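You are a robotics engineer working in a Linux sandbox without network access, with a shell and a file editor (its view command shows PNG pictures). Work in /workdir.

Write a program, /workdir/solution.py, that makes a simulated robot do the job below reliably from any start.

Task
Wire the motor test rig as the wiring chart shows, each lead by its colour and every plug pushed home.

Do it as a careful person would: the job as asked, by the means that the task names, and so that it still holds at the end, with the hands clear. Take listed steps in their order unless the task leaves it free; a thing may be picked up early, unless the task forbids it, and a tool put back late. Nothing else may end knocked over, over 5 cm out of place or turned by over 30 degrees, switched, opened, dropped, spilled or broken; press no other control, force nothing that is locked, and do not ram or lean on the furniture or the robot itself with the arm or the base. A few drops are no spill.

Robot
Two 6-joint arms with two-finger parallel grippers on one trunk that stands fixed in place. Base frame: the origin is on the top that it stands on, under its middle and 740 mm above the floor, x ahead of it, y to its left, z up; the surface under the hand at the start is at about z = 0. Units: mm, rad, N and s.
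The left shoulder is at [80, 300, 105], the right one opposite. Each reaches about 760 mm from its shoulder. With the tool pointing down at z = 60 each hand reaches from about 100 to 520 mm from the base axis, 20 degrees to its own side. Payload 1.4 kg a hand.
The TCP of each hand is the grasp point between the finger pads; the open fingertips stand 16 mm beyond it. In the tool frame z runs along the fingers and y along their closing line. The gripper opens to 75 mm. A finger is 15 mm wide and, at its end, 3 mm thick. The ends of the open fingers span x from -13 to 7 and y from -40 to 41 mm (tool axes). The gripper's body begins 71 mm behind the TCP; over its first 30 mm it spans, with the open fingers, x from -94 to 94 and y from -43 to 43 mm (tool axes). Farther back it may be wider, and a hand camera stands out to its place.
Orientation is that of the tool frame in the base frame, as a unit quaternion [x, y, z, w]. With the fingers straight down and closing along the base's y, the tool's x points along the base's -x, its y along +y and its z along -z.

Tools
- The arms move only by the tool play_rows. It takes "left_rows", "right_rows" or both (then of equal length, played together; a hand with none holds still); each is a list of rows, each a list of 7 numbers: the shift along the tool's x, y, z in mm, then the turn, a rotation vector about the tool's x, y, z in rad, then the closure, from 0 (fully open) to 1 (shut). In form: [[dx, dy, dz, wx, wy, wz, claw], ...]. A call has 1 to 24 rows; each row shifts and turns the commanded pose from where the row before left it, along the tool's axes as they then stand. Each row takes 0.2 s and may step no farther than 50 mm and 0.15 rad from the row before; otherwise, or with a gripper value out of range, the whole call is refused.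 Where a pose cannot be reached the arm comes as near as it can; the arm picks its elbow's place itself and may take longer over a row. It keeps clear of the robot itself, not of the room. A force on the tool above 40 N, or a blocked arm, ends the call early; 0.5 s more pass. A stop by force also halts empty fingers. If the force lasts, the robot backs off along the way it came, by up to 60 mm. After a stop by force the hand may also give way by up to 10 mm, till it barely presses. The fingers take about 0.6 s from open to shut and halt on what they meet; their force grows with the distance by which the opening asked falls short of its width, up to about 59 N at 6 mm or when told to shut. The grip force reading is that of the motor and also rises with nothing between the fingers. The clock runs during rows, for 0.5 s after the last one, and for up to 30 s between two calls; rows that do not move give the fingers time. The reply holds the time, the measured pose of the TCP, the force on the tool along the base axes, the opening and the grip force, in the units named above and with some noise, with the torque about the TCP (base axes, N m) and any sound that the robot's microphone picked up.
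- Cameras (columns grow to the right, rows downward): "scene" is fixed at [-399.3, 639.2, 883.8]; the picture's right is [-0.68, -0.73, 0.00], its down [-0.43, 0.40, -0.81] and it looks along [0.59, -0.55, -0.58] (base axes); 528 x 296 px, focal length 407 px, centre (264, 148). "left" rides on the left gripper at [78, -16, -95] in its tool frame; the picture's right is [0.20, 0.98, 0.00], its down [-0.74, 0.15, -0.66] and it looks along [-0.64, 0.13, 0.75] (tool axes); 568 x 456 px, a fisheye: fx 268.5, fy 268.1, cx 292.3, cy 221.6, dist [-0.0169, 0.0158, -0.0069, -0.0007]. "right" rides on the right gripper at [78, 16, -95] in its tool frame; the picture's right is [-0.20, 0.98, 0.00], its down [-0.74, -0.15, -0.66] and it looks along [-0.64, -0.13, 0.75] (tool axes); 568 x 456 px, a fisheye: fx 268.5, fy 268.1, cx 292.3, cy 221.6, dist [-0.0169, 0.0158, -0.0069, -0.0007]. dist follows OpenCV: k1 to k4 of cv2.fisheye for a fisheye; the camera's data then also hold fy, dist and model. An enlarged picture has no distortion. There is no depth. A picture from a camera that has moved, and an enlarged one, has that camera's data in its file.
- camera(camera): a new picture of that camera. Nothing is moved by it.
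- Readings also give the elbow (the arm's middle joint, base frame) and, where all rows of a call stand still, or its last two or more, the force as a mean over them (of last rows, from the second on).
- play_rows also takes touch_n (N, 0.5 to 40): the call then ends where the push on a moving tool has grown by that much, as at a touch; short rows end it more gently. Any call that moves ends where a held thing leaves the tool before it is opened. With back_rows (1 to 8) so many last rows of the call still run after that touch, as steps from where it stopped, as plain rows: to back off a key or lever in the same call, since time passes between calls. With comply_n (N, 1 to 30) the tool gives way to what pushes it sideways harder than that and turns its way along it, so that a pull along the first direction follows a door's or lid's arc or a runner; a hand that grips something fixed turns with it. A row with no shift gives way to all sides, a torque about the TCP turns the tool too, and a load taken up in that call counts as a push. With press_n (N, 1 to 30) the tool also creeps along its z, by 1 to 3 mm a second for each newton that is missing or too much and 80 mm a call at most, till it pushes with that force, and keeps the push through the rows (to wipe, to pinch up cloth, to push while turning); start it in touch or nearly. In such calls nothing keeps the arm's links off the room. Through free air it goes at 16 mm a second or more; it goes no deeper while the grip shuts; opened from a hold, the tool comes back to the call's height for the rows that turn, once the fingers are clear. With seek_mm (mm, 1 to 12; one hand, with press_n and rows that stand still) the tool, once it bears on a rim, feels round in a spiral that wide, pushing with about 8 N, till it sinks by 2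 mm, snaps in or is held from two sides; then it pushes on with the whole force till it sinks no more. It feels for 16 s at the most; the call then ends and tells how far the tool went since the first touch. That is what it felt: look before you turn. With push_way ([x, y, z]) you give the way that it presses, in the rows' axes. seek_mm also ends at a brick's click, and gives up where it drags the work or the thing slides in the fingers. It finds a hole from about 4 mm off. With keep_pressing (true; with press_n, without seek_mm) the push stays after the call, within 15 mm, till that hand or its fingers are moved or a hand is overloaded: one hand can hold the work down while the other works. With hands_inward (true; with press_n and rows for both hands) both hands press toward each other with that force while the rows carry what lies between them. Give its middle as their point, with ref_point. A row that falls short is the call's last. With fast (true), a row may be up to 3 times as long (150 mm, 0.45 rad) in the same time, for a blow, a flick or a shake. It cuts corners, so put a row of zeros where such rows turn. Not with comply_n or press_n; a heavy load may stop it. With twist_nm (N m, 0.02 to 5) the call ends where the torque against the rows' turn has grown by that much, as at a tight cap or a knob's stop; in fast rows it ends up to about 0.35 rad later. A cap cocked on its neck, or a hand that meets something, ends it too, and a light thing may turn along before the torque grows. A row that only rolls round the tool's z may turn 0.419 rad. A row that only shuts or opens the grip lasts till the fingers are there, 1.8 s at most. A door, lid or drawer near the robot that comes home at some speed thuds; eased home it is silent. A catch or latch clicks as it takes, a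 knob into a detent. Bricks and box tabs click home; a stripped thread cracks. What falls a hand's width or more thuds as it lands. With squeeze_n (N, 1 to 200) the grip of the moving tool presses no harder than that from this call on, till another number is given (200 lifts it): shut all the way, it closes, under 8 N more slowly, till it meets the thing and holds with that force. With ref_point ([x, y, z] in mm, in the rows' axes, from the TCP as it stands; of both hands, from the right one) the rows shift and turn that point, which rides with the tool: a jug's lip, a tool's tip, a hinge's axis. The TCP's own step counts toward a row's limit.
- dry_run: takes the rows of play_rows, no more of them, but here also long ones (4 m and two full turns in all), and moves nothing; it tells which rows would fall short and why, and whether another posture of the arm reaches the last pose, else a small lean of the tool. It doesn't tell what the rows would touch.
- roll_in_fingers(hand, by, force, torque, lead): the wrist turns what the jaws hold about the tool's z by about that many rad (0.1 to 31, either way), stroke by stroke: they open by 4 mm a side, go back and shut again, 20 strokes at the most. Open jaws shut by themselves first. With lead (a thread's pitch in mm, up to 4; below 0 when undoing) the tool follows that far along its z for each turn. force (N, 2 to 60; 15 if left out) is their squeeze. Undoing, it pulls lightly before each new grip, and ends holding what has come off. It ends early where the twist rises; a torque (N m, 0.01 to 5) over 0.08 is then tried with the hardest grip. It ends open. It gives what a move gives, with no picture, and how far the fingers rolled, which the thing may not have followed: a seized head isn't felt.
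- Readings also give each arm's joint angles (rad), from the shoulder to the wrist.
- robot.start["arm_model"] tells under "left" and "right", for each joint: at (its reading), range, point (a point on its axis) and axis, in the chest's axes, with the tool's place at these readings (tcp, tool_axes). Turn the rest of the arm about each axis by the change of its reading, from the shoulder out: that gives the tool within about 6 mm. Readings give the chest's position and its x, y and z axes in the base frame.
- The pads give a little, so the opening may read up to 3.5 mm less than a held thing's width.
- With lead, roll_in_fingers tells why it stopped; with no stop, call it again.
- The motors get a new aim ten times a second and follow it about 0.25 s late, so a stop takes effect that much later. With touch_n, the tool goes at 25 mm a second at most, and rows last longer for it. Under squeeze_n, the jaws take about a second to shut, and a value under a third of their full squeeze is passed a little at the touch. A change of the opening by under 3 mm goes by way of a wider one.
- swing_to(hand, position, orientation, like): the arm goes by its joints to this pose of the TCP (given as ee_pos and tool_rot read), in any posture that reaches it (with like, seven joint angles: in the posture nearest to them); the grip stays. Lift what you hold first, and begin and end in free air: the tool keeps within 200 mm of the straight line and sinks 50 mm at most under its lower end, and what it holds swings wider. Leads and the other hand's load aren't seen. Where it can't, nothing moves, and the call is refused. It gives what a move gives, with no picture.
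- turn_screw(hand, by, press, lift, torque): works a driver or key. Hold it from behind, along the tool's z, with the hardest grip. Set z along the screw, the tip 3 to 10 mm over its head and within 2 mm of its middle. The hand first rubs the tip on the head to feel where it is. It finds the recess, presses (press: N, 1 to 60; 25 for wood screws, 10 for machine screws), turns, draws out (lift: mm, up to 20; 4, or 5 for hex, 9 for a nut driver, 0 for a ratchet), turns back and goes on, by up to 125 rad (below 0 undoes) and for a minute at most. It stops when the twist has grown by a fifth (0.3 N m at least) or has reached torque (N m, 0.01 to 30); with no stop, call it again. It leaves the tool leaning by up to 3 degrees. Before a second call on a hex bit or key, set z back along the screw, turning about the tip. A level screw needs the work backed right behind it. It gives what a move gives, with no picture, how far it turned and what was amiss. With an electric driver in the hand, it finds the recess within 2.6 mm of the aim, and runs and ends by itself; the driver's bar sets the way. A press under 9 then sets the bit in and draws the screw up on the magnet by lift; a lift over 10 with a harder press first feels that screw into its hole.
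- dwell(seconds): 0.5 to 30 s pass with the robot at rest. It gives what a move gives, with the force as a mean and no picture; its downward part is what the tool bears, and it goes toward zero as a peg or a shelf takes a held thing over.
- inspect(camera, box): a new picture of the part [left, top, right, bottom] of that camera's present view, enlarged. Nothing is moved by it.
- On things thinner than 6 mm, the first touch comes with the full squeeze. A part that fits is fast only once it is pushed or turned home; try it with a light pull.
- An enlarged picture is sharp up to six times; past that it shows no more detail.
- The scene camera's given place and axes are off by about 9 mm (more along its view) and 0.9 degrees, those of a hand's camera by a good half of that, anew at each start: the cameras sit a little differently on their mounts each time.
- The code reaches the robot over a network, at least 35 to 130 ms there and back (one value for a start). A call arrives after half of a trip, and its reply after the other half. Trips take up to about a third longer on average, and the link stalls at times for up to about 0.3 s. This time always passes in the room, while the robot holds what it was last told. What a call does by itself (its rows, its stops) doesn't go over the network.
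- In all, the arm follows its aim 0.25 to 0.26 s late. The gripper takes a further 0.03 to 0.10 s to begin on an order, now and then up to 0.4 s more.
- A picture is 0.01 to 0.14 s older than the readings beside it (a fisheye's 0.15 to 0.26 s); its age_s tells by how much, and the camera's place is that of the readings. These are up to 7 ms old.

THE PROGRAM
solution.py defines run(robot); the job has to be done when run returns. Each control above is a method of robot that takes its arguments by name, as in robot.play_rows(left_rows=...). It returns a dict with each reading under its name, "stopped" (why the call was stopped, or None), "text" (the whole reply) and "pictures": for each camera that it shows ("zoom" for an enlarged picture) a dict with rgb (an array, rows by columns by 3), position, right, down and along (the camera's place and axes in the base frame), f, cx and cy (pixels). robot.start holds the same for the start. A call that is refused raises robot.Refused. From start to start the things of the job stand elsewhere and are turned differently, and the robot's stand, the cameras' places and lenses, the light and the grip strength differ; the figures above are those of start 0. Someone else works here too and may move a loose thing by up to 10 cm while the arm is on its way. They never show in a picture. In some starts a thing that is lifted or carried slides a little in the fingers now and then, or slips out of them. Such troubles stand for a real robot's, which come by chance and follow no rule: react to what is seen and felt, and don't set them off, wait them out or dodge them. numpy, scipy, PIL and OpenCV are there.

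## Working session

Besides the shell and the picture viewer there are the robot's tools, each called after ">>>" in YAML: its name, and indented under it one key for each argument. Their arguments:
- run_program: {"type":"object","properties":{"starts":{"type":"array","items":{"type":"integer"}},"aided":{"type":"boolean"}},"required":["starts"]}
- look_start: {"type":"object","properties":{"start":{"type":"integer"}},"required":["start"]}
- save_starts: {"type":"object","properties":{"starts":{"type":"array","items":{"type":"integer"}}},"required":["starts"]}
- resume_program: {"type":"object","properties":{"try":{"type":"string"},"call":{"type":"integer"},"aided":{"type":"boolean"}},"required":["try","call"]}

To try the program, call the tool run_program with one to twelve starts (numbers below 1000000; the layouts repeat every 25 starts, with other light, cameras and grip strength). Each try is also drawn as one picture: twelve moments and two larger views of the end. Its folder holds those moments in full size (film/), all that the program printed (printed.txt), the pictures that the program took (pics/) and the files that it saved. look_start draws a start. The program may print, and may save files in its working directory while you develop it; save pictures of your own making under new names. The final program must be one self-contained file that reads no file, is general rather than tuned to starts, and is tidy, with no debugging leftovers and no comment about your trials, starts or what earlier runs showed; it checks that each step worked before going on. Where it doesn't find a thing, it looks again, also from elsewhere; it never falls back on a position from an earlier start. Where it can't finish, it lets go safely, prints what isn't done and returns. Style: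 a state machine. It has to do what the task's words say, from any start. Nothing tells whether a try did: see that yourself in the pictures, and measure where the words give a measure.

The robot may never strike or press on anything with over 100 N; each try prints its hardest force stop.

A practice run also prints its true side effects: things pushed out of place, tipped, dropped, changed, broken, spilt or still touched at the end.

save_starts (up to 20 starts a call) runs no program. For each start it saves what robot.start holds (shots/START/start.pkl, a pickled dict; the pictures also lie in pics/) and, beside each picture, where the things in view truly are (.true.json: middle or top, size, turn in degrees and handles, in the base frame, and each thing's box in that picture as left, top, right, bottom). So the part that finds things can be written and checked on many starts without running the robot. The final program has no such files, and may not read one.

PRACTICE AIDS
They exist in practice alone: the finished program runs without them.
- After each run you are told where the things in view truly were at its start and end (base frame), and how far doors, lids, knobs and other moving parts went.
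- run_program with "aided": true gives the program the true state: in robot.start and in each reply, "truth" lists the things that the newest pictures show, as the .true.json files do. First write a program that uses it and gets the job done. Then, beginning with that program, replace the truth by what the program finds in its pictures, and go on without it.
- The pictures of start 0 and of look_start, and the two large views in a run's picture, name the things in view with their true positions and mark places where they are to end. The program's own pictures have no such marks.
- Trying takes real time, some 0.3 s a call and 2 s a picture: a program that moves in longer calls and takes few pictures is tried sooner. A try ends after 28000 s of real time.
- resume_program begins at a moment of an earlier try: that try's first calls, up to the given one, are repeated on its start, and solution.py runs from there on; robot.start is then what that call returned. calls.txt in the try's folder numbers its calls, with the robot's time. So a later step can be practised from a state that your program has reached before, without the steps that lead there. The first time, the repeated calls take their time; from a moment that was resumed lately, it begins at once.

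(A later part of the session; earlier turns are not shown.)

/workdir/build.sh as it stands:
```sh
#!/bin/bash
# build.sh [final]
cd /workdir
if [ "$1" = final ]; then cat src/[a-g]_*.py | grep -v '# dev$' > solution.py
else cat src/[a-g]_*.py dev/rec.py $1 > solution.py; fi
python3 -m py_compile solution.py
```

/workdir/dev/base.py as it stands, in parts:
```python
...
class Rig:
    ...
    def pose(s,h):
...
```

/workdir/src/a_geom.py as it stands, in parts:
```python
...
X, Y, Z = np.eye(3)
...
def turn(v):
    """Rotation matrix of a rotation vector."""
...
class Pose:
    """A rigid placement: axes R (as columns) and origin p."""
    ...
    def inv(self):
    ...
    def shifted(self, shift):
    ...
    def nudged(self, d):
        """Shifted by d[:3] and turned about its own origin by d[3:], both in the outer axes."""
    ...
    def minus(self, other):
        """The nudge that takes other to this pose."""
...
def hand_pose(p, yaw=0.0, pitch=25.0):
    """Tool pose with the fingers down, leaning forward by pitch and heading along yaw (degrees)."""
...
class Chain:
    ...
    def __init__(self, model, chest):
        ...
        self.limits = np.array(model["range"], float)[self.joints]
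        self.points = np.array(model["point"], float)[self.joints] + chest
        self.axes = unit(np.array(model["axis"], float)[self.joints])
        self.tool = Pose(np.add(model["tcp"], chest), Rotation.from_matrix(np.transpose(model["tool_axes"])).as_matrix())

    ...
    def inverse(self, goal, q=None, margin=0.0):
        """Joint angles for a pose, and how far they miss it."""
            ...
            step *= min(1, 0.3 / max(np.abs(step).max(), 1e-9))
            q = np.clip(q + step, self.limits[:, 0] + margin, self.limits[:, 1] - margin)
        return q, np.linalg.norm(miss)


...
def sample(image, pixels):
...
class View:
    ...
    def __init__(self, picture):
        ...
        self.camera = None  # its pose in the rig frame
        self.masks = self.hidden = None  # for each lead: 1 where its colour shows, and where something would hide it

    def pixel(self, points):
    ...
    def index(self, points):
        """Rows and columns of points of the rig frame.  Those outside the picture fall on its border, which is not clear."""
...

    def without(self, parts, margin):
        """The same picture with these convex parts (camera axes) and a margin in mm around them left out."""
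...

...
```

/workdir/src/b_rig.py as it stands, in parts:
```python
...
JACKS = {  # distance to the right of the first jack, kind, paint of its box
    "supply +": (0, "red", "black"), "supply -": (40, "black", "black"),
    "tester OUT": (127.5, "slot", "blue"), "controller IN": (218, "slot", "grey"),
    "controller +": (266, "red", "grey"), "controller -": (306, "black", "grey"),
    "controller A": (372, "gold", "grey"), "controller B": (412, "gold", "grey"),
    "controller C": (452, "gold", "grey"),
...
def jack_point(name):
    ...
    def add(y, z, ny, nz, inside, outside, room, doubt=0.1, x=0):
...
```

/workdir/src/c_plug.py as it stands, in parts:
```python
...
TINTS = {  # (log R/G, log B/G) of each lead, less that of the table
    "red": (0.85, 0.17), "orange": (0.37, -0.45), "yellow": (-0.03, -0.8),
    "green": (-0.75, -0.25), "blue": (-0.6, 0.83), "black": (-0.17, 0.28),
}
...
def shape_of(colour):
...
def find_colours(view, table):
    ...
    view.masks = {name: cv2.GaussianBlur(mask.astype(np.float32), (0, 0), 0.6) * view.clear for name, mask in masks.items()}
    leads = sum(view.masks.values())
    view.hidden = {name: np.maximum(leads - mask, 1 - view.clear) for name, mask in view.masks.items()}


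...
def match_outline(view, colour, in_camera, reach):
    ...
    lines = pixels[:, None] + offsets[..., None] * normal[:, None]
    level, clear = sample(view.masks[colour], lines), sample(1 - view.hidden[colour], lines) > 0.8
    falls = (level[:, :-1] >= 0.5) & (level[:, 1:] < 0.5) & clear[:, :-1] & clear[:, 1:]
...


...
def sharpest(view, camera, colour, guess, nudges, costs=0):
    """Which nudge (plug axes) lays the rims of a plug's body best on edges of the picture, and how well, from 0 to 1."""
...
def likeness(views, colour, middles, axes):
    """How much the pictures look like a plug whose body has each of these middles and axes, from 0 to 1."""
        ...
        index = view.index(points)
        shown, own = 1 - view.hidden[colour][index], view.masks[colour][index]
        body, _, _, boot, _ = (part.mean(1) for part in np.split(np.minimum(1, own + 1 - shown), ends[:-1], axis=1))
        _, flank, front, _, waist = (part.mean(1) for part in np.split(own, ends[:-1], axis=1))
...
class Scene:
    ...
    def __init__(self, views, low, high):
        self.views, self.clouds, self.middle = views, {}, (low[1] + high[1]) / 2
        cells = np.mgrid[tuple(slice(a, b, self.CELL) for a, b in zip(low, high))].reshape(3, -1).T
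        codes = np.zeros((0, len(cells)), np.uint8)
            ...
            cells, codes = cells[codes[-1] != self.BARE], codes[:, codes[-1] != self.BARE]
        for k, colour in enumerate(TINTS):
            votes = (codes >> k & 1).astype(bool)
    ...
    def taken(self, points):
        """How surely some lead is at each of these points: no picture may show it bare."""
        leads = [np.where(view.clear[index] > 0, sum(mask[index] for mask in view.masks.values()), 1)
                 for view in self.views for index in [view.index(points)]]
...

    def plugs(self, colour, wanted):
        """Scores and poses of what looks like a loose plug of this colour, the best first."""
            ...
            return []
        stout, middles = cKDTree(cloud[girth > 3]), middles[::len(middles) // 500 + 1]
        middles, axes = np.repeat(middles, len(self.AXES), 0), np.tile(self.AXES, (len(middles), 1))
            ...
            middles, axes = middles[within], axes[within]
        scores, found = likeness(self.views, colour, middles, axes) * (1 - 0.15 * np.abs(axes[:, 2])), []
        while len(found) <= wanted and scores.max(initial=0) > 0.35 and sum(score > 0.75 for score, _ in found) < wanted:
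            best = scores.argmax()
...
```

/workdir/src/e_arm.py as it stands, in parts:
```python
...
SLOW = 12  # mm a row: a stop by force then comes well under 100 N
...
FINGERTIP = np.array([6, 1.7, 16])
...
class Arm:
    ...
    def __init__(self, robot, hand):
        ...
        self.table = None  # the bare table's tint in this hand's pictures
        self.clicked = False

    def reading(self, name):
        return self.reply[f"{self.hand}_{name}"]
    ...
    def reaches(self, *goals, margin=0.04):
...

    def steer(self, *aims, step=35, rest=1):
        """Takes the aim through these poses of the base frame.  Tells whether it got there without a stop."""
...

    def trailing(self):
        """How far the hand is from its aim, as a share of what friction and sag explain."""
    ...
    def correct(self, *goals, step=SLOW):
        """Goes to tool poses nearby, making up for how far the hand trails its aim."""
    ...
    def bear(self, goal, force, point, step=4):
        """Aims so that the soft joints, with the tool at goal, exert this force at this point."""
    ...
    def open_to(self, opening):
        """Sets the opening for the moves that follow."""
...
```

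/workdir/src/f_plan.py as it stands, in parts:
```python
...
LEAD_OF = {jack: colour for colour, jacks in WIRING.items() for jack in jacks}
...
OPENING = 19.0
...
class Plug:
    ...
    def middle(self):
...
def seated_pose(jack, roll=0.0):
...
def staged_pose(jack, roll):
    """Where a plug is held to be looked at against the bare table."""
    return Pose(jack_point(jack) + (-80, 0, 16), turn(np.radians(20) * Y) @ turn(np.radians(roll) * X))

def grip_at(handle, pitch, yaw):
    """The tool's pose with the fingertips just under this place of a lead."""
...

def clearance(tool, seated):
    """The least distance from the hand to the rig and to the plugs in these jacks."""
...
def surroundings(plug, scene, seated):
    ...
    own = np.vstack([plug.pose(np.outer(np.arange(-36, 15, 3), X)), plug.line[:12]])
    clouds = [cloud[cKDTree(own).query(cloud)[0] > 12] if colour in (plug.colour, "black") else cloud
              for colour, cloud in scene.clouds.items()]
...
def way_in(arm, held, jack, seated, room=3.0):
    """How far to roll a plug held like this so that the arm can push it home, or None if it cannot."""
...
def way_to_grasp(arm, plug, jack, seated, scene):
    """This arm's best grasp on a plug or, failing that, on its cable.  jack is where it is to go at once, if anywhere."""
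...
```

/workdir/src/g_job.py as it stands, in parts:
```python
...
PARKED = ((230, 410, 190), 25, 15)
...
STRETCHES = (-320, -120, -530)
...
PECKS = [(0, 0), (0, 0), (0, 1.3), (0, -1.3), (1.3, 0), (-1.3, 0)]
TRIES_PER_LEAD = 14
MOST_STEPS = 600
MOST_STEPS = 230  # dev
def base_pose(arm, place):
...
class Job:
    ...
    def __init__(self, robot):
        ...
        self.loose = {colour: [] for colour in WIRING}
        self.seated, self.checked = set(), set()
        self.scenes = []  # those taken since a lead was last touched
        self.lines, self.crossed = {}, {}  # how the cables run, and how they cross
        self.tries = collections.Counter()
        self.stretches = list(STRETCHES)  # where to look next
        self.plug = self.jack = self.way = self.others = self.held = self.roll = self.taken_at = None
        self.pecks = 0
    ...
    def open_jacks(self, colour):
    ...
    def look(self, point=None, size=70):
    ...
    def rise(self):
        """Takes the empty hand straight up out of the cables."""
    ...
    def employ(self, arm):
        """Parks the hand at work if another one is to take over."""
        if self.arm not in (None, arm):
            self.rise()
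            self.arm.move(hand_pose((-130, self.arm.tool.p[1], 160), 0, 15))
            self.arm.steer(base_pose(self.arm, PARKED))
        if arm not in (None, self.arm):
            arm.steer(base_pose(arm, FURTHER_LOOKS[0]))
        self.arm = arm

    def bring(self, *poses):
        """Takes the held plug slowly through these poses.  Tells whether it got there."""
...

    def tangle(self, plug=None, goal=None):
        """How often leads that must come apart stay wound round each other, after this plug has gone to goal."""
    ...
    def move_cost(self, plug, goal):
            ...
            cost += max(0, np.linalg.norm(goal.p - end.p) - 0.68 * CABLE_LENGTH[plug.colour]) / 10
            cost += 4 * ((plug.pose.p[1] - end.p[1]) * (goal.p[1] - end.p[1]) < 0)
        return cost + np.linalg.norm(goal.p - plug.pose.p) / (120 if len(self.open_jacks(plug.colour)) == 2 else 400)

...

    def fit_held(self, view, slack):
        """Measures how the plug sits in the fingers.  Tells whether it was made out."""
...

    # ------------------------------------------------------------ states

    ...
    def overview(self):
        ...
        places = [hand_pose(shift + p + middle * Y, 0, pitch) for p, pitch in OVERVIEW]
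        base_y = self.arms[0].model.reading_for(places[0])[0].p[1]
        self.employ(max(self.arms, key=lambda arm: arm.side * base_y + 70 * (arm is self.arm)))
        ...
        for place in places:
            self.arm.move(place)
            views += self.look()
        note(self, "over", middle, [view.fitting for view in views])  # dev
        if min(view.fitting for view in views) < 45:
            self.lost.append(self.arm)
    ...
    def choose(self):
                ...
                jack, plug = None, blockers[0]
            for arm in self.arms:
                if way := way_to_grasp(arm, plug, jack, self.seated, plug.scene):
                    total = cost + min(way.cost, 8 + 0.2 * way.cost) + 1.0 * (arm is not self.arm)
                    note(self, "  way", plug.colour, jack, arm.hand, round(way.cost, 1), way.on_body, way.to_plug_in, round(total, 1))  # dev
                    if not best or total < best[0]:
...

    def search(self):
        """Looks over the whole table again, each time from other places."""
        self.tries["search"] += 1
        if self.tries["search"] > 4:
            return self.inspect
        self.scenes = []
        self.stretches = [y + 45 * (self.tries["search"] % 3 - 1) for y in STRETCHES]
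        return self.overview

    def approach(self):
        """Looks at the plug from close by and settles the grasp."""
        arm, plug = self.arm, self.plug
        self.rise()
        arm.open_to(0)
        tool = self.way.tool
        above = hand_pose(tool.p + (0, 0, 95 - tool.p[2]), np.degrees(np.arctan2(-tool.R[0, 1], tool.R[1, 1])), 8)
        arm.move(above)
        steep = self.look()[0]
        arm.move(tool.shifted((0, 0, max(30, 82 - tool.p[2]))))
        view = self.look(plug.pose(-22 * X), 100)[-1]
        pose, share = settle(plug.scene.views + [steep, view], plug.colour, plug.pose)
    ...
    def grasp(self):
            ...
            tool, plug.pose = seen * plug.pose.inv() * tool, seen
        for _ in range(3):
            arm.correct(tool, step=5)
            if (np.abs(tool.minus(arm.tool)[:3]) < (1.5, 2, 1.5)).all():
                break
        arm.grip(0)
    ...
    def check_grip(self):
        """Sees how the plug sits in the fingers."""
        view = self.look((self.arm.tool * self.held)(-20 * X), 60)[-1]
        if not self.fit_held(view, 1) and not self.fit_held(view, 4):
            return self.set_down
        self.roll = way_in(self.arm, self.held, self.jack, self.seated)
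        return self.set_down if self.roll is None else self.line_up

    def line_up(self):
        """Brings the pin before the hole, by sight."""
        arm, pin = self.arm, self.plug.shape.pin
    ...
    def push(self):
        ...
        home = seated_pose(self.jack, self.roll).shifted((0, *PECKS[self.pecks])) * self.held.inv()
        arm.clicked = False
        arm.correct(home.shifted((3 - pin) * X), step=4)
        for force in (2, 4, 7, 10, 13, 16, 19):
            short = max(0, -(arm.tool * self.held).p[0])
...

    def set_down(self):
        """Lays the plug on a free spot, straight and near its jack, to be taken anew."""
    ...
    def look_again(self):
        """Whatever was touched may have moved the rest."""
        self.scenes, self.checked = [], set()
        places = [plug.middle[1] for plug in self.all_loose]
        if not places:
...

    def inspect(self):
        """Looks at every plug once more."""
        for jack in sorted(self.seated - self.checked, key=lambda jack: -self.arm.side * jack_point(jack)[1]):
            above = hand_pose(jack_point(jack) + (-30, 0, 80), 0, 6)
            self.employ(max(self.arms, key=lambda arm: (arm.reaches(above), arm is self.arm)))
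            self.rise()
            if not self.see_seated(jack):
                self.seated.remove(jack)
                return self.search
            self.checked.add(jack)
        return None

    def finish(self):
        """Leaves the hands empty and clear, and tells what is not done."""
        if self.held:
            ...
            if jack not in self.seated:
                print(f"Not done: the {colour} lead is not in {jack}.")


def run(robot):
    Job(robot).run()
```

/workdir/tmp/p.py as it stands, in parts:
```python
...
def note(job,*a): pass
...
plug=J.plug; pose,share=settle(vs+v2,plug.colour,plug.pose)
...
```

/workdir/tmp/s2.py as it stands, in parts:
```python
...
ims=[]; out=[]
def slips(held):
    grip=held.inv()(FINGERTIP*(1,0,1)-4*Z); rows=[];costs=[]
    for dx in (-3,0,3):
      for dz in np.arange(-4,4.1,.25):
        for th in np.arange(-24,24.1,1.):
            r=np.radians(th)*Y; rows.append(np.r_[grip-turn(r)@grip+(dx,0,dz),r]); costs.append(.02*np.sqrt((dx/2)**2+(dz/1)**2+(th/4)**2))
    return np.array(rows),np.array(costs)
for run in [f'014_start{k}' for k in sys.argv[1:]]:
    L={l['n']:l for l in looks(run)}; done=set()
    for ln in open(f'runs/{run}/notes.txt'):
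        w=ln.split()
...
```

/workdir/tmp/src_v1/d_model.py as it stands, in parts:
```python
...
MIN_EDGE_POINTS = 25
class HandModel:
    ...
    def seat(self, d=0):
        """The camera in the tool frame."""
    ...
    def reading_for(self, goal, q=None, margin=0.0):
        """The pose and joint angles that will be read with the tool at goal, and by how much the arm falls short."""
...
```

View /workdir/tmp/a.png

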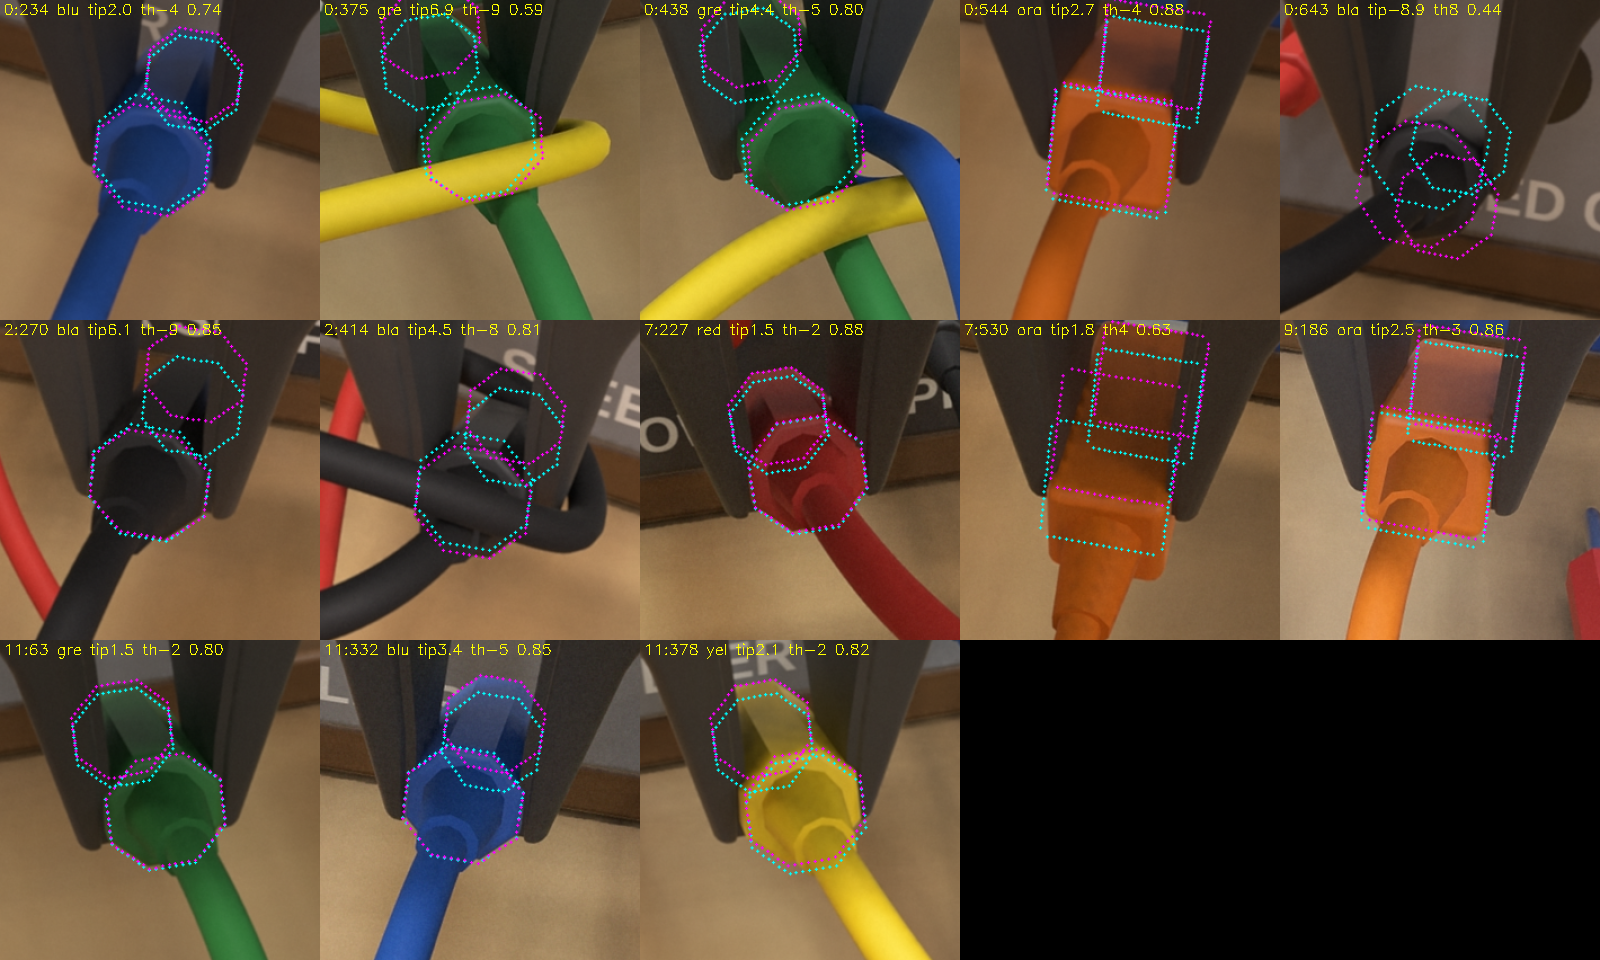

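```bash
cd /workdir && cat > tmp/ed.py <<'E'
def edit(name,*pairs):
    fn=f'/workdir/src/{name}.py'; s=open(fn).read()
    for p in pairs:
        if len(p)==2:
            assert s.count(p[0])==1,(name,p[0],s.count(p[0])); s=s.replace(*p)
        else:
            a=s.index(p[0]); b=s.index(p[1],a) if p[1] else len(s); s=s[:a]+p[2]+s[b:]
    open(fn,'w').write(s)
E
python3 - <<'E'
exec(open('/workdir/tmp/ed.py').read())
edit('a_geom',
("""        self.points = np.array(model["point"], float)[self.joints] + chest
""","""        self.limits[2, 0] = 0.6  # the elbow stays well short of straight
        self.points = np.array(model["point"], float)[self.joints] + chest
"""),
("""            q = np.clip(q + step, self.limits[:, 0] + margin, self.limits[:, 1] - margin)
""","""            before, q = q, np.clip(q + step, self.limits[:, 0] + margin, self.limits[:, 1] - margin)
            if (q != before + step).any() and np.abs(q - before).max() < 0.003:
                break
"""),
("""        self.masks = self.hidden = None  # for each lead: 1 where its colour shows, and where something would hide it
""","""        self.masks = self.covered = None  # 1 where each lead's colour shows, and where any does or nothing can be seen
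"""),
("""    def without(self""",'''    def hidden(self, colour):
        """1 where something would hide this lead."""
        return self.covered - self.masks[colour]

    def without(self'''),
)
edit('c_plug',
("""    leads = sum(view.masks.values())
    view.hidden = {name: np.maximum(leads - mask, 1 - view.clear) for name, mask in view.masks.items()}
""","""    view.covered = np.minimum(1, sum(view.masks.values()) + 1 - view.clear)
"""),
("sample(1 - view.hidden[colour], lines) > 0.8","sample(view.hidden(colour), lines) < 0.2"),
("""        shown, own = 1 - view.hidden[colour][index], view.masks[colour][index]
""","""        own = view.masks[colour][index]
        shown = 1 - view.covered[index] + own
"""),
("""        cells = np.mgrid[tuple(""","""        for k, colour in enumerate(TINTS):""","""        self.covers = [(view.camera.inv(), view.pixel, (255 * view.covered).astype(np.uint8)) for view in views]
        pictures = []
        for view in views:
            code = sum(cv2.dilate((view.masks[name] > 0.4).astype(np.uint8), np.ones((3, 3))) << k for k, name in enumerate(TINTS))
            pictures.append((np.where(code, code, self.BARE) * view.clear).astype(np.uint8))
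        layers = []
        for z in np.arange(low[2], high[2], self.CELL):
            cells = np.mgrid[low[0]:high[0]:self.CELL, low[1]:high[1]:self.CELL, z:z + 1].reshape(3, -1).T
            for view, picture in zip(views, pictures):
                cells = cells[picture[view.index(cells)] != self.BARE]
            layers.append(cells)
        cells = np.vstack(layers)
        codes = np.array([picture[view.index(cells)] for view, picture in zip(views, pictures)])
"""),
("""        self.covers = [(view.camera.inv(), view.pixel, (255 * view.covered).astype(np.uint8)) for view in views]
""",""),
("""        leads = [np.where(view.clear[index]""","""    def plugs(""","""        return np.min([view.covered[view.index(points)] for view in self.views], 0)

    def fade(self):
        \"\"\"Lets go of the pictures, but for where they show leads.\"\"\"
        for view in self.views:
            view.image = view.masks = None

"""),
("middles[::len(middles) // 500 + 1]","middles[::len(middles) // 350 + 1]"),
("""        scores, found = likeness(self.views, colour, middles, axes) * (1 - 0.15 * np.abs(axes[:, 2])), []
""","""        parts = np.array_split(np.arange(len(middles)), len(middles) // 2000 + 1)
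        scores = np.concatenate([likeness(self.views, colour, middles[part], axes[part]) for part in parts])
        scores, found = scores * (1 - 0.15 * np.abs(axes[:, 2])), []
"""),
)
edit('d_model',
("""        for _ in range(3):
            q, _ = self.chain.inverse(read, q, margin)
            read = read * self.tool(read, q).inv() * goal
""","""        for _ in range(2):
            q, _ = self.chain.inverse(read, q, margin)
            read = read * self.tool(read, q).inv() * goal
"""))
edit('e_arm',
("""        self.clicked = False

""","""        self.clicked = False  # whether a click was heard since this was last reset

"""),
("""    def steer(self""","""    def trailing(self""",'''    def at_ease(self, pose):
        """The pose, leaning forward as far as the arm needs to reach it well.  None if it is too far."""
        leaning = (pose * Pose(R=turn(-np.radians(lean) * Y)) for lean in range(0, 40, 6))
        return next((pose for pose in leaning if self.reaches(pose, margin=0.1)), None)

    def steer(self, *aims, step=35, rest=1):
        """Takes the aim through these poses of the base frame.  Tells whether it got there without a stop."""
        rows = []
        for aim in aims:
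            way = aim.minus(self.aim)
            count = max(1, int(np.ceil(max(np.linalg.norm(way[:3]) / step, np.linalg.norm(way[3:]) / 0.13))))
            for _ in range(count):
                rows.append(np.r_[way[:3] @ self.aim.R, way[3:] @ self.aim.R] / count)
                self.aim = self.aim.nudged(way / count)
        rows = [[float(v) for v in (*row, self.closure)] for row in rows + [np.zeros(6)] * rest]
        for first in range(0, len(rows), 24):
            self.reply = self.robot.play_rows(**{f"{self.hand}_rows": rows[first:first + 24]})
            self.clicked |= any(line.startswith("heard") and ("snap" in line or "click" in line)
                                for line in self.reply["text"].splitlines())
            if self.reply["stopped"] or "out of reach" in self.reply["text"]:  # either moves the command to the hand
                self.aim = self.read
                return False
        return True

    def move(self, *goals, **pace):
        """Goes through these tool poses in straight lines.  If the arm has to dodge on the way, it makes for the last anew."""
        aims = [self.model.reading_for(goal, self.q)[0] for goal in goals]
        return self.steer(*aims, **pace) or not self.reply["stopped"] and self.steer(aims[-1], **pace)

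    def hover(self, pose):
        """Goes to a place to look from."""
        return self.move(self.at_ease(pose) or pose)

'''))
edit('f_plan',
("(-80, 0, 16)","(-115, 0, 22)"),
("""    clouds = [cloud[cKDTree(own).query(cloud)[0] > 12] if""","""    stubs =""","""    own = cKDTree(own * (1, 1, 0.6))
    clouds = [cloud[own.query(cloud * (1, 1, 0.6))[0] > 12] if colour in (plug.colour, "black") else cloud
              for colour, cloud in scene.clouds.items()]
"""),
("""def clearance(tool""",'''def slips(held):
    """The ways that a plug may have slid and turned in the fingers, as nudges, and how unlikely each is."""
    grip = held.inv()(FINGERTIP * (1, 0, 1) - 4 * Z)
    along, up, angle = np.mgrid[-3:4:3, -4:4.1:0.25, -0.56:0.57:0.0175].reshape(3, -1)
    turns = np.outer(angle, Y)
    shifts = grip - Rotation.from_rotvec(turns).apply(grip) + np.outer(along, X) + np.outer(up, Z)
    return np.c_[shifts, turns], 0.02 * np.linalg.norm([along / 2, up, angle / 0.07], axis=0)


def clearance(tool'''),
)
edit('g_job',
("""        if self.arm not in (None, arm):
""","""        if arm not in (None, self.arm):""","""        if self.arm not in (None, arm):
            self.rise()
            self.arm.hover(hand_pose((-130, self.arm.tool.p[1], 160), 0, 15))
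            if not any(self.arm.steer(base_pose(self.arm, PARKED)) and self.arm.trailing() < 1.5 for _ in range(3)):
                raise RuntimeError(f"the {self.arm.hand} hand cannot get clear")
"""),
("""    def bring(self""",'''    def strain(self, arm, *ys):
        """What speaks against this arm working at these places along the rig."""
        beyond = max(-arm.side * (y + arm.model.state[1]) for y in ys)
        return max(0, beyond) / 50 + (arm is not self.arm)

    def bring(self'''),
("""            cost += 4 * ((plug.pose.p[1] - end.p[1]) * (goal.p[1] - end.p[1]) < 0)
""","""            apart = (goal.p[1] - end.p[1]) * np.sign(plug.pose.p[1] - end.p[1])
            cost += np.clip((100 - apart) / 14, 0, 8) * (len(self.open_jacks(plug.colour)) == 2)
"""),
("""    def fit_held(self""","""    # ------------------------------------------------------------ states""",'''    def gap_at(self, jack):
        """Looks at a jack from above.  Tells how far its plug stands out, or None if there is none."""
        colour = LEAD_OF[jack]
        for offset in ((-30, 0, 80), (-45, 25, 85), (-45, -25, 85)):
            self.arm.hover(hand_pose(jack_point(jack) + offset, 0, 6))
            view = self.look(jack_point(jack) - 15 * X, 75)[-1]
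            x, y, z = np.mgrid[-13:2.5:0.15, -1:1.1:0.5, 0:1].reshape(3, -1)
            nudge, score = sharpest(view, view.camera, colour, seated_pose(jack), np.c_[x, y, z, z, z, z], 0.008 * np.abs(x))
            there = likeness([view], colour, jack_point(jack)[None] - 18 * X, X[None], False)[0] if 0 else 0  # dev
            note(self, "seated", jack, nudge[:2], round(score, 2), view.fitting)  # dev
            if score > 0.5 and view.fitting >= MIN_EDGE_POINTS:
                return -nudge[0]
        return None

'''),
("""        base_y = self.arms[0]""","""        self.rise()""","""        self.employ(min(self.arms, key=lambda arm: self.strain(arm, middle)))
"""),
("""            self.arm.move(place)
""","""            self.arm.hover(place)
"""),
("if min(view.fitting for view in views) < 45:","if max(view.fitting for view in views) < MIN_EDGE_POINTS:"),
("""                    total = cost + min(way.cost, 8 + 0.2 * way.cost) + 1.0 * (arm is not self.arm)
""","""                    total = cost + min(way.cost, 8 + 0.2 * way.cost) + strain
"""),
("""            for arm in self.arms:
                if way := way_to_grasp(arm, plug, jack, self.seated, plug.scene):
""","""            strains = {arm: self.strain(arm, plug.middle[1], jack_point(jack)[1] if jack else plug.middle[1]) for arm in self.arms}
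            for arm, strain in sorted(strains.items(), key=lambda item: item[1]):
                if (not best or cost + strain < best[0]) and (way := way_to_grasp(arm, plug, jack, self.seated, plug.scene)):
"""),
("""        self.scenes = []
        self.stretches = [y + 45""","""        self.forget_scenes()
        self.stretches = [y + 45"""),
("""        self.scenes, self.checked = [], set()
""","""        self.forget_scenes()
        self.checked = set()
"""),
("""    def tangle(self""",'''    def forget_scenes(self):
        while self.scenes:
            self.scenes.pop().fade()

    def tangle(self'''),
("""        tool = self.way.tool
        above =""","""        view = self.look(plug.pose(-22 * X), 100)[-1]""","""        tool = self.way.tool
        yaw = np.clip(np.degrees(np.arctan2(-tool.R[0, 1], tool.R[1, 1])), -60, 60)
        arm.hover(hand_pose((*tool.p[:2], 95), yaw, 8))
        steep = self.look()[0]
        arm.hover(hand_pose((min(tool.p[0], -40), tool.p[1], max(82, tool.p[2] + 30)), yaw, 33))
"""),
("""        view = self.look((self.arm.tool * self.held)(-20 * X), 60)[-1]
""","""        self.roll = way_in(self.arm, self.held, self.jack, self.seated)
        return self.set_down if self.roll is None else self.line_up""","""        view = self.look((self.arm.tool * self.held)(-20 * X), 60)[-1]
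        nudge, score = sharpest(view, self.arm.model.seat(), self.plug.colour, self.held, *slips(self.held))
        note(self, "in hand", nudge * (1, 1, 1, 57, 57, 57), round(score, 2), self.arm.width)  # dev
        if score > 0.62:
            self.held = self.held * Pose().nudged(nudge)
        elif self.pecks > 1:
            return self.set_down
"""),
("""        for force in (2, 4, 7, 10, 13, 16, 19):""","""    def set_down(self""",'''        self.press(home)
        out = seated_pose(self.jack, self.roll).shifted(-(pin + 12) * X)
        if arm.clicked:
            return self.release
        self.pecks += 1
        if not self.bring(out, staged_pose(self.jack, self.roll)):
            self.doubtful.add(self.jack)
            return self.let_go
        return self.check_grip if self.pecks < len(PECKS) else self.set_down

    def release(self):
        """Lets go of the seated plug."""
        self.arm.grip(OPENING)
        self.held = None
        self.loose[self.plug.colour] = [plug for plug in self.loose[self.plug.colour] if plug is not self.plug]
        self.seated.add(self.jack)
        self.arm.move(self.arm.tool * Pose(-30 * Z), step=SLOW, rest=0)
        if self.gap_at(self.jack) is None:
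            self.seated.remove(self.jack)
        return self.look_again

    def push_again(self):
        """Takes hold of a plug that stands out of its jack and pushes it home."""
        arm, shape = self.arm, shape_of(LEAD_OF[self.jack])
        self.tries[self.jack, "again"] += 1
        self.held = grip_at(Pose(jack_point(self.jack) + (6 - shape.body) * X), 33, 0).inv() * seated_pose(self.jack)
        self.roll = way_in(arm, self.held, self.jack, self.seated) or 0
        home, self.held = seated_pose(self.jack, self.roll) * self.held.inv(), None
        tool = home.shifted(-self.gap * X)
        arm.open_to(OPENING)
        arm.move(tool.shifted(35 * Z - 10 * X))
        self.look()
        if arm.correct(tool.shifted(14 * Z), tool, step=6) and arm.correct(tool) and arm.grip(0) and 7 < arm.width < 15:
            self.press(home, shape, (7, 12, 16))
        arm.grip(OPENING)
        arm.move(arm.tool * Pose(-30 * Z), step=SLOW, rest=0)
        return self.inspect

'''),
("        self.press(home)\n","        self.press(home, self.plug.shape, (2, 4, 7, 10, 13, 16, 19, 22, 26))\n"),
("""        arm.clicked = False
        arm.correct(home.shifted((3""","""        arm.correct(home.shifted((3"""),
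("""    def gap_at(self""",'''    def press(self, home, shape, forces):
        """Pushes the held plug harder by steps, till it has clicked or will not go in, and eases off."""
        arm, jack = self.arm, jack_point(self.jack)
        arm.clicked = False
        for force in forces:
            short = max(0, home.p[0] - arm.tool.p[0])
            note(self, "push", force, "short", round(short, 1), home.minus(arm.tool) * (1, 1, 1, 57, 57, 57), arm.reading("contact_force"), arm.clicked)  # dev
            if not arm.clicked and (force >= 10 and short > shape.pin - 2 or force >= 19 and short > 5):
                break
            shift, last = min(0, 2 - short) * X, arm.clicked
            if not arm.bear(home.shifted(shift), force * X, jack + shift + shape.pin * X) or last or arm.clicked and force >= 16:
                break
        note(self, "pushed", home.minus(arm.tool) * (1, 1, 1, 57, 57, 57), arm.reading("contact_force"), arm.clicked)  # dev
        arm.bear(home.shifted(min(0, arm.tool.p[0] - home.p[0]) * X), 1.0 * X, jack)

    def gap_at(self'''),
("""        self.seated, self.checked = set(), set()
""","""        self.seated, self.checked = set(), set()  # jacks with their plugs in, and those since seen to be home
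"""),
("            self.doubtful.add(self.jack)\n",""),
("self.roll = self.taken_at = None","self.roll = self.taken_at = self.gap = None"),
("""    def search(self):""","""    def approach(self""",'''    def search(self):
        """Looks into the open jacks and over the whole table again, each time from other places."""
        self.tries["search"] += 1
        if self.tries["search"] > 5:
            return self.inspect
        for jack in JACKS:
            if jack not in self.seated and self.tries[jack] and self.visit(jack) is not None:
                self.seated.add(jack)
        self.forget_scenes()
        self.stretches = [y + 45 * (self.tries["search"] % 3 - 1) for y in STRETCHES]
        return self.overview

'''),
("""    def inspect(self):""","""    def finish(self""",'''    def inspect(self):
        """Looks at every plug once more."""
        for jack in sorted(self.seated - self.checked, key=lambda jack: -self.arm.side * jack_point(jack)[1]):
            self.jack, self.gap = jack, self.visit(jack)
            if self.gap is None:
                self.seated.remove(jack)
                return self.search
            if self.gap <= HOME_GAP:
                self.checked.add(jack)
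            elif self.tries[jack, "again"] < 3:
                return self.push_again
        return None

'''),
("""    # ------------------------------------------------------------ states""",'''    def visit(self, jack):
        """Has the nearer hand see how far the plug stands out of a jack."""
        self.employ(min(self.arms, key=lambda arm: self.strain(arm, jack_point(jack)[1])))
        self.rise()
        self.arm.open_to(OPENING)
        return self.gap_at(jack)

    # ------------------------------------------------------------ states'''),
("""                print(f"Not done: the {colour} lead is not in {jack}.")
""","""                print(f"Not done: the {colour} lead is not in {jack}.")
            elif jack not in self.checked:
                print(f"Not done: the {colour} plug in {jack} was not seen to be home.")
"""),
("TRIES_PER_LEAD = 14\n","HOME_GAP = 0.8\nTRIES_PER_LEAD = 14\n"),
("""            there = likeness([view], colour, jack_point(jack)[None] - 18 * X, X[None], False)[0] if 0 else 0  # dev
""",""),
)
E
grep -n "hidden" src/*.py tmp/lib.py | grep -v "^src/a_geom"; ./build.sh && python3 tmp/p.py 014_start5 97 | cut -c1-160 | head -40
```

```text
src/c_plug.py:110:    level, clear = sample(view.masks[colour], lines), sample(view.hidden(colour), lines) < 0.2
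221 MB
approach red controller + [-109.94 -193.7     5.58]
0.0 0
red 1333 77 [[-19.0, -5.0, 6.0], [-12.0, -2.0, 6.0], [-9.0, 4.0, 6.0], [-18.0, 1.0, 9.0], [-10.0, 1.0, 9.0], [-15.0, -1.0, 11.0], [-15.0, -1.0, 14.0]]
orange 1349 0 []
yellow 0 0 []
green 0 0 []
blue 2 0 []
black 5 0 []
         1232222 function calls (1232189 primitive calls) in 3.900 seconds

   Ordered by: cumulative time
   List reduced from 361 to 16 due to restriction <16>

   ncalls  tottime  percall  cumtime  percall filename:lineno(function)
        1    0.001    0.001    2.901    2.901 <string>:115(note_leads)
        6    0.210    0.035    2.862    0.477 <string>:646(plugs)
       11    0.000    0.000    1.434    0.130 <string>:596(settle)
       20    0.013    0.001    1.433    0.072 <string>:511(fit_plug)
       49    0.462    0.009    1.400    0.029 <string>:558(likeness)
      163    0.044    0.000    1.266    0.008 <string>:496(match_outline)
      541    0.024    0.000    1.248    0.002 <string>:184(index)
      163    0.197    0.001    1.118    0.007 <string>:472(outline)
     2171    0.484    0.000    1.046    0.000 <string>:171(pixel)
        2    0.105    0.052    0.682    0.341 <string>:612(__init__)
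    24352    0.389    0.000    0.389    0.000 {method 'reduce' of 'numpy.ufunc' objects}
     3414    0.189    0.000    0.190    0.000 <string>:50(__call__)


223 MB
```

```bash
cd /workdir && ls && wc -l src/*.py solution.py && cat dev/att.py && ls runs | tail -20 && df -h /workdir /tmp | cat && free -m
```

```text
__pycache__
build.sh
dev
pics
runs
shots
solution.py
src
start0
tmp
   211 src/a_geom.py
   181 src/b_rig.py
   299 src/c_plug.py
   101 src/d_model.py
   174 src/e_arm.py
   200 src/f_plan.py
   532 src/g_job.py
  1733 solution.py
  3431 total
# one line per attempt
import sys,re
for run in sys.argv[1:]:
    print('==',run); cur=None
    def flush():
        global cur
        if cur: print(cur['head'],cur.get('hover',''),cur.get('way',''),cur.get('past',''),' '.join(cur['st']),cur.get('res',''),cur.get('stop',''))
        cur=None
    for l in open(f'/workdir/runs/{run}/notes.txt'):
        w=l.split()
        if len(w)<4 or not w[0].isdigit(): continue
        if w[3]=='EXC': print('EXC',w[0])
        if w[3]=='STATE':
            if w[4]=='approach':
                flush(); j=''.join(x[0] if k==0 else x for k,x in enumerate(l.split('STOP')[0].split()[6:])); cur=dict(head=f"{w[0]:>4} {w[2]} {w[5][:3]} {j:4}",st=[])
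            elif w[4] in('look_again','choose'): flush()
            elif w[4] in('search','inspect','survey'): flush(); print('    ',w[0],w[4]) if int(w[0])>30 else 0
            elif cur and w[4] not in('grasp','lift','carry','check_grip','line_up'): cur['st'].append(w[4])
        if not cur: continue
        if 'STOP' in l and 'stop' not in cur: cur['stop']='STOP@'+w[0]+' '+l.split('STOP')[1].split(':')[1][-28:].strip()[:40]
        num=[float(x) for x in re.findall(r'-?\d+\.?\d*(?:e-?\d+)?',' '.join(w[4:]).split('STOP')[0])]
        if w[3]=='hover': cur['hover']=f"({num[0]:.0f},{num[1]:.0f},{num[2]:.0f}) h{num[3]:.0f} s{num[4]:.0f} {num[6]:.1f}"
        if w[3]=='way': cur['way']=f"w{num[0]:.0f}{'' if w[5]=='True' else 'cable'}{'' if w[6]=='True' else '*'}@{num[1]:.0f}"
        if w[3]=='past' and num[3]>0: cur['past']=f"out{num[3]:.0f}"
        if w[3]=='shut': cur['st'].append(f"W{num[3]:.1f}")
        if w[3]=='spot': cur['st'].append(f"->({num[1]:.0f},{num[2]:.0f})")
        if w[3]=='in' and num[6]<0.5: cur['st'].append('nofit')
        if w[3]=='seated': num=num[-9:]; cur['res']=f"gap{num[0]:.1f} {num[6]:.1f}"
    flush()
013_start16
013_start17
013_start18
013_start19
013_start20
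013_start21
013_start22
013_start23
014_start0
014_start1
014_start10
014_start11
014_start2
014_start3
014_start4
014_start5
014_start6
014_start7
014_start8
014_start9
Filesystem      Size  Used Avail Use% Mounted on
/dev/vda        252G  4.7G   77G   6% /
/dev/vda        252G  4.7G   77G   6% /
               total        used        free      shared  buff/cache   available
Mem:            3984         332        3613          13         267        3652
Swap:              0           0           0
```

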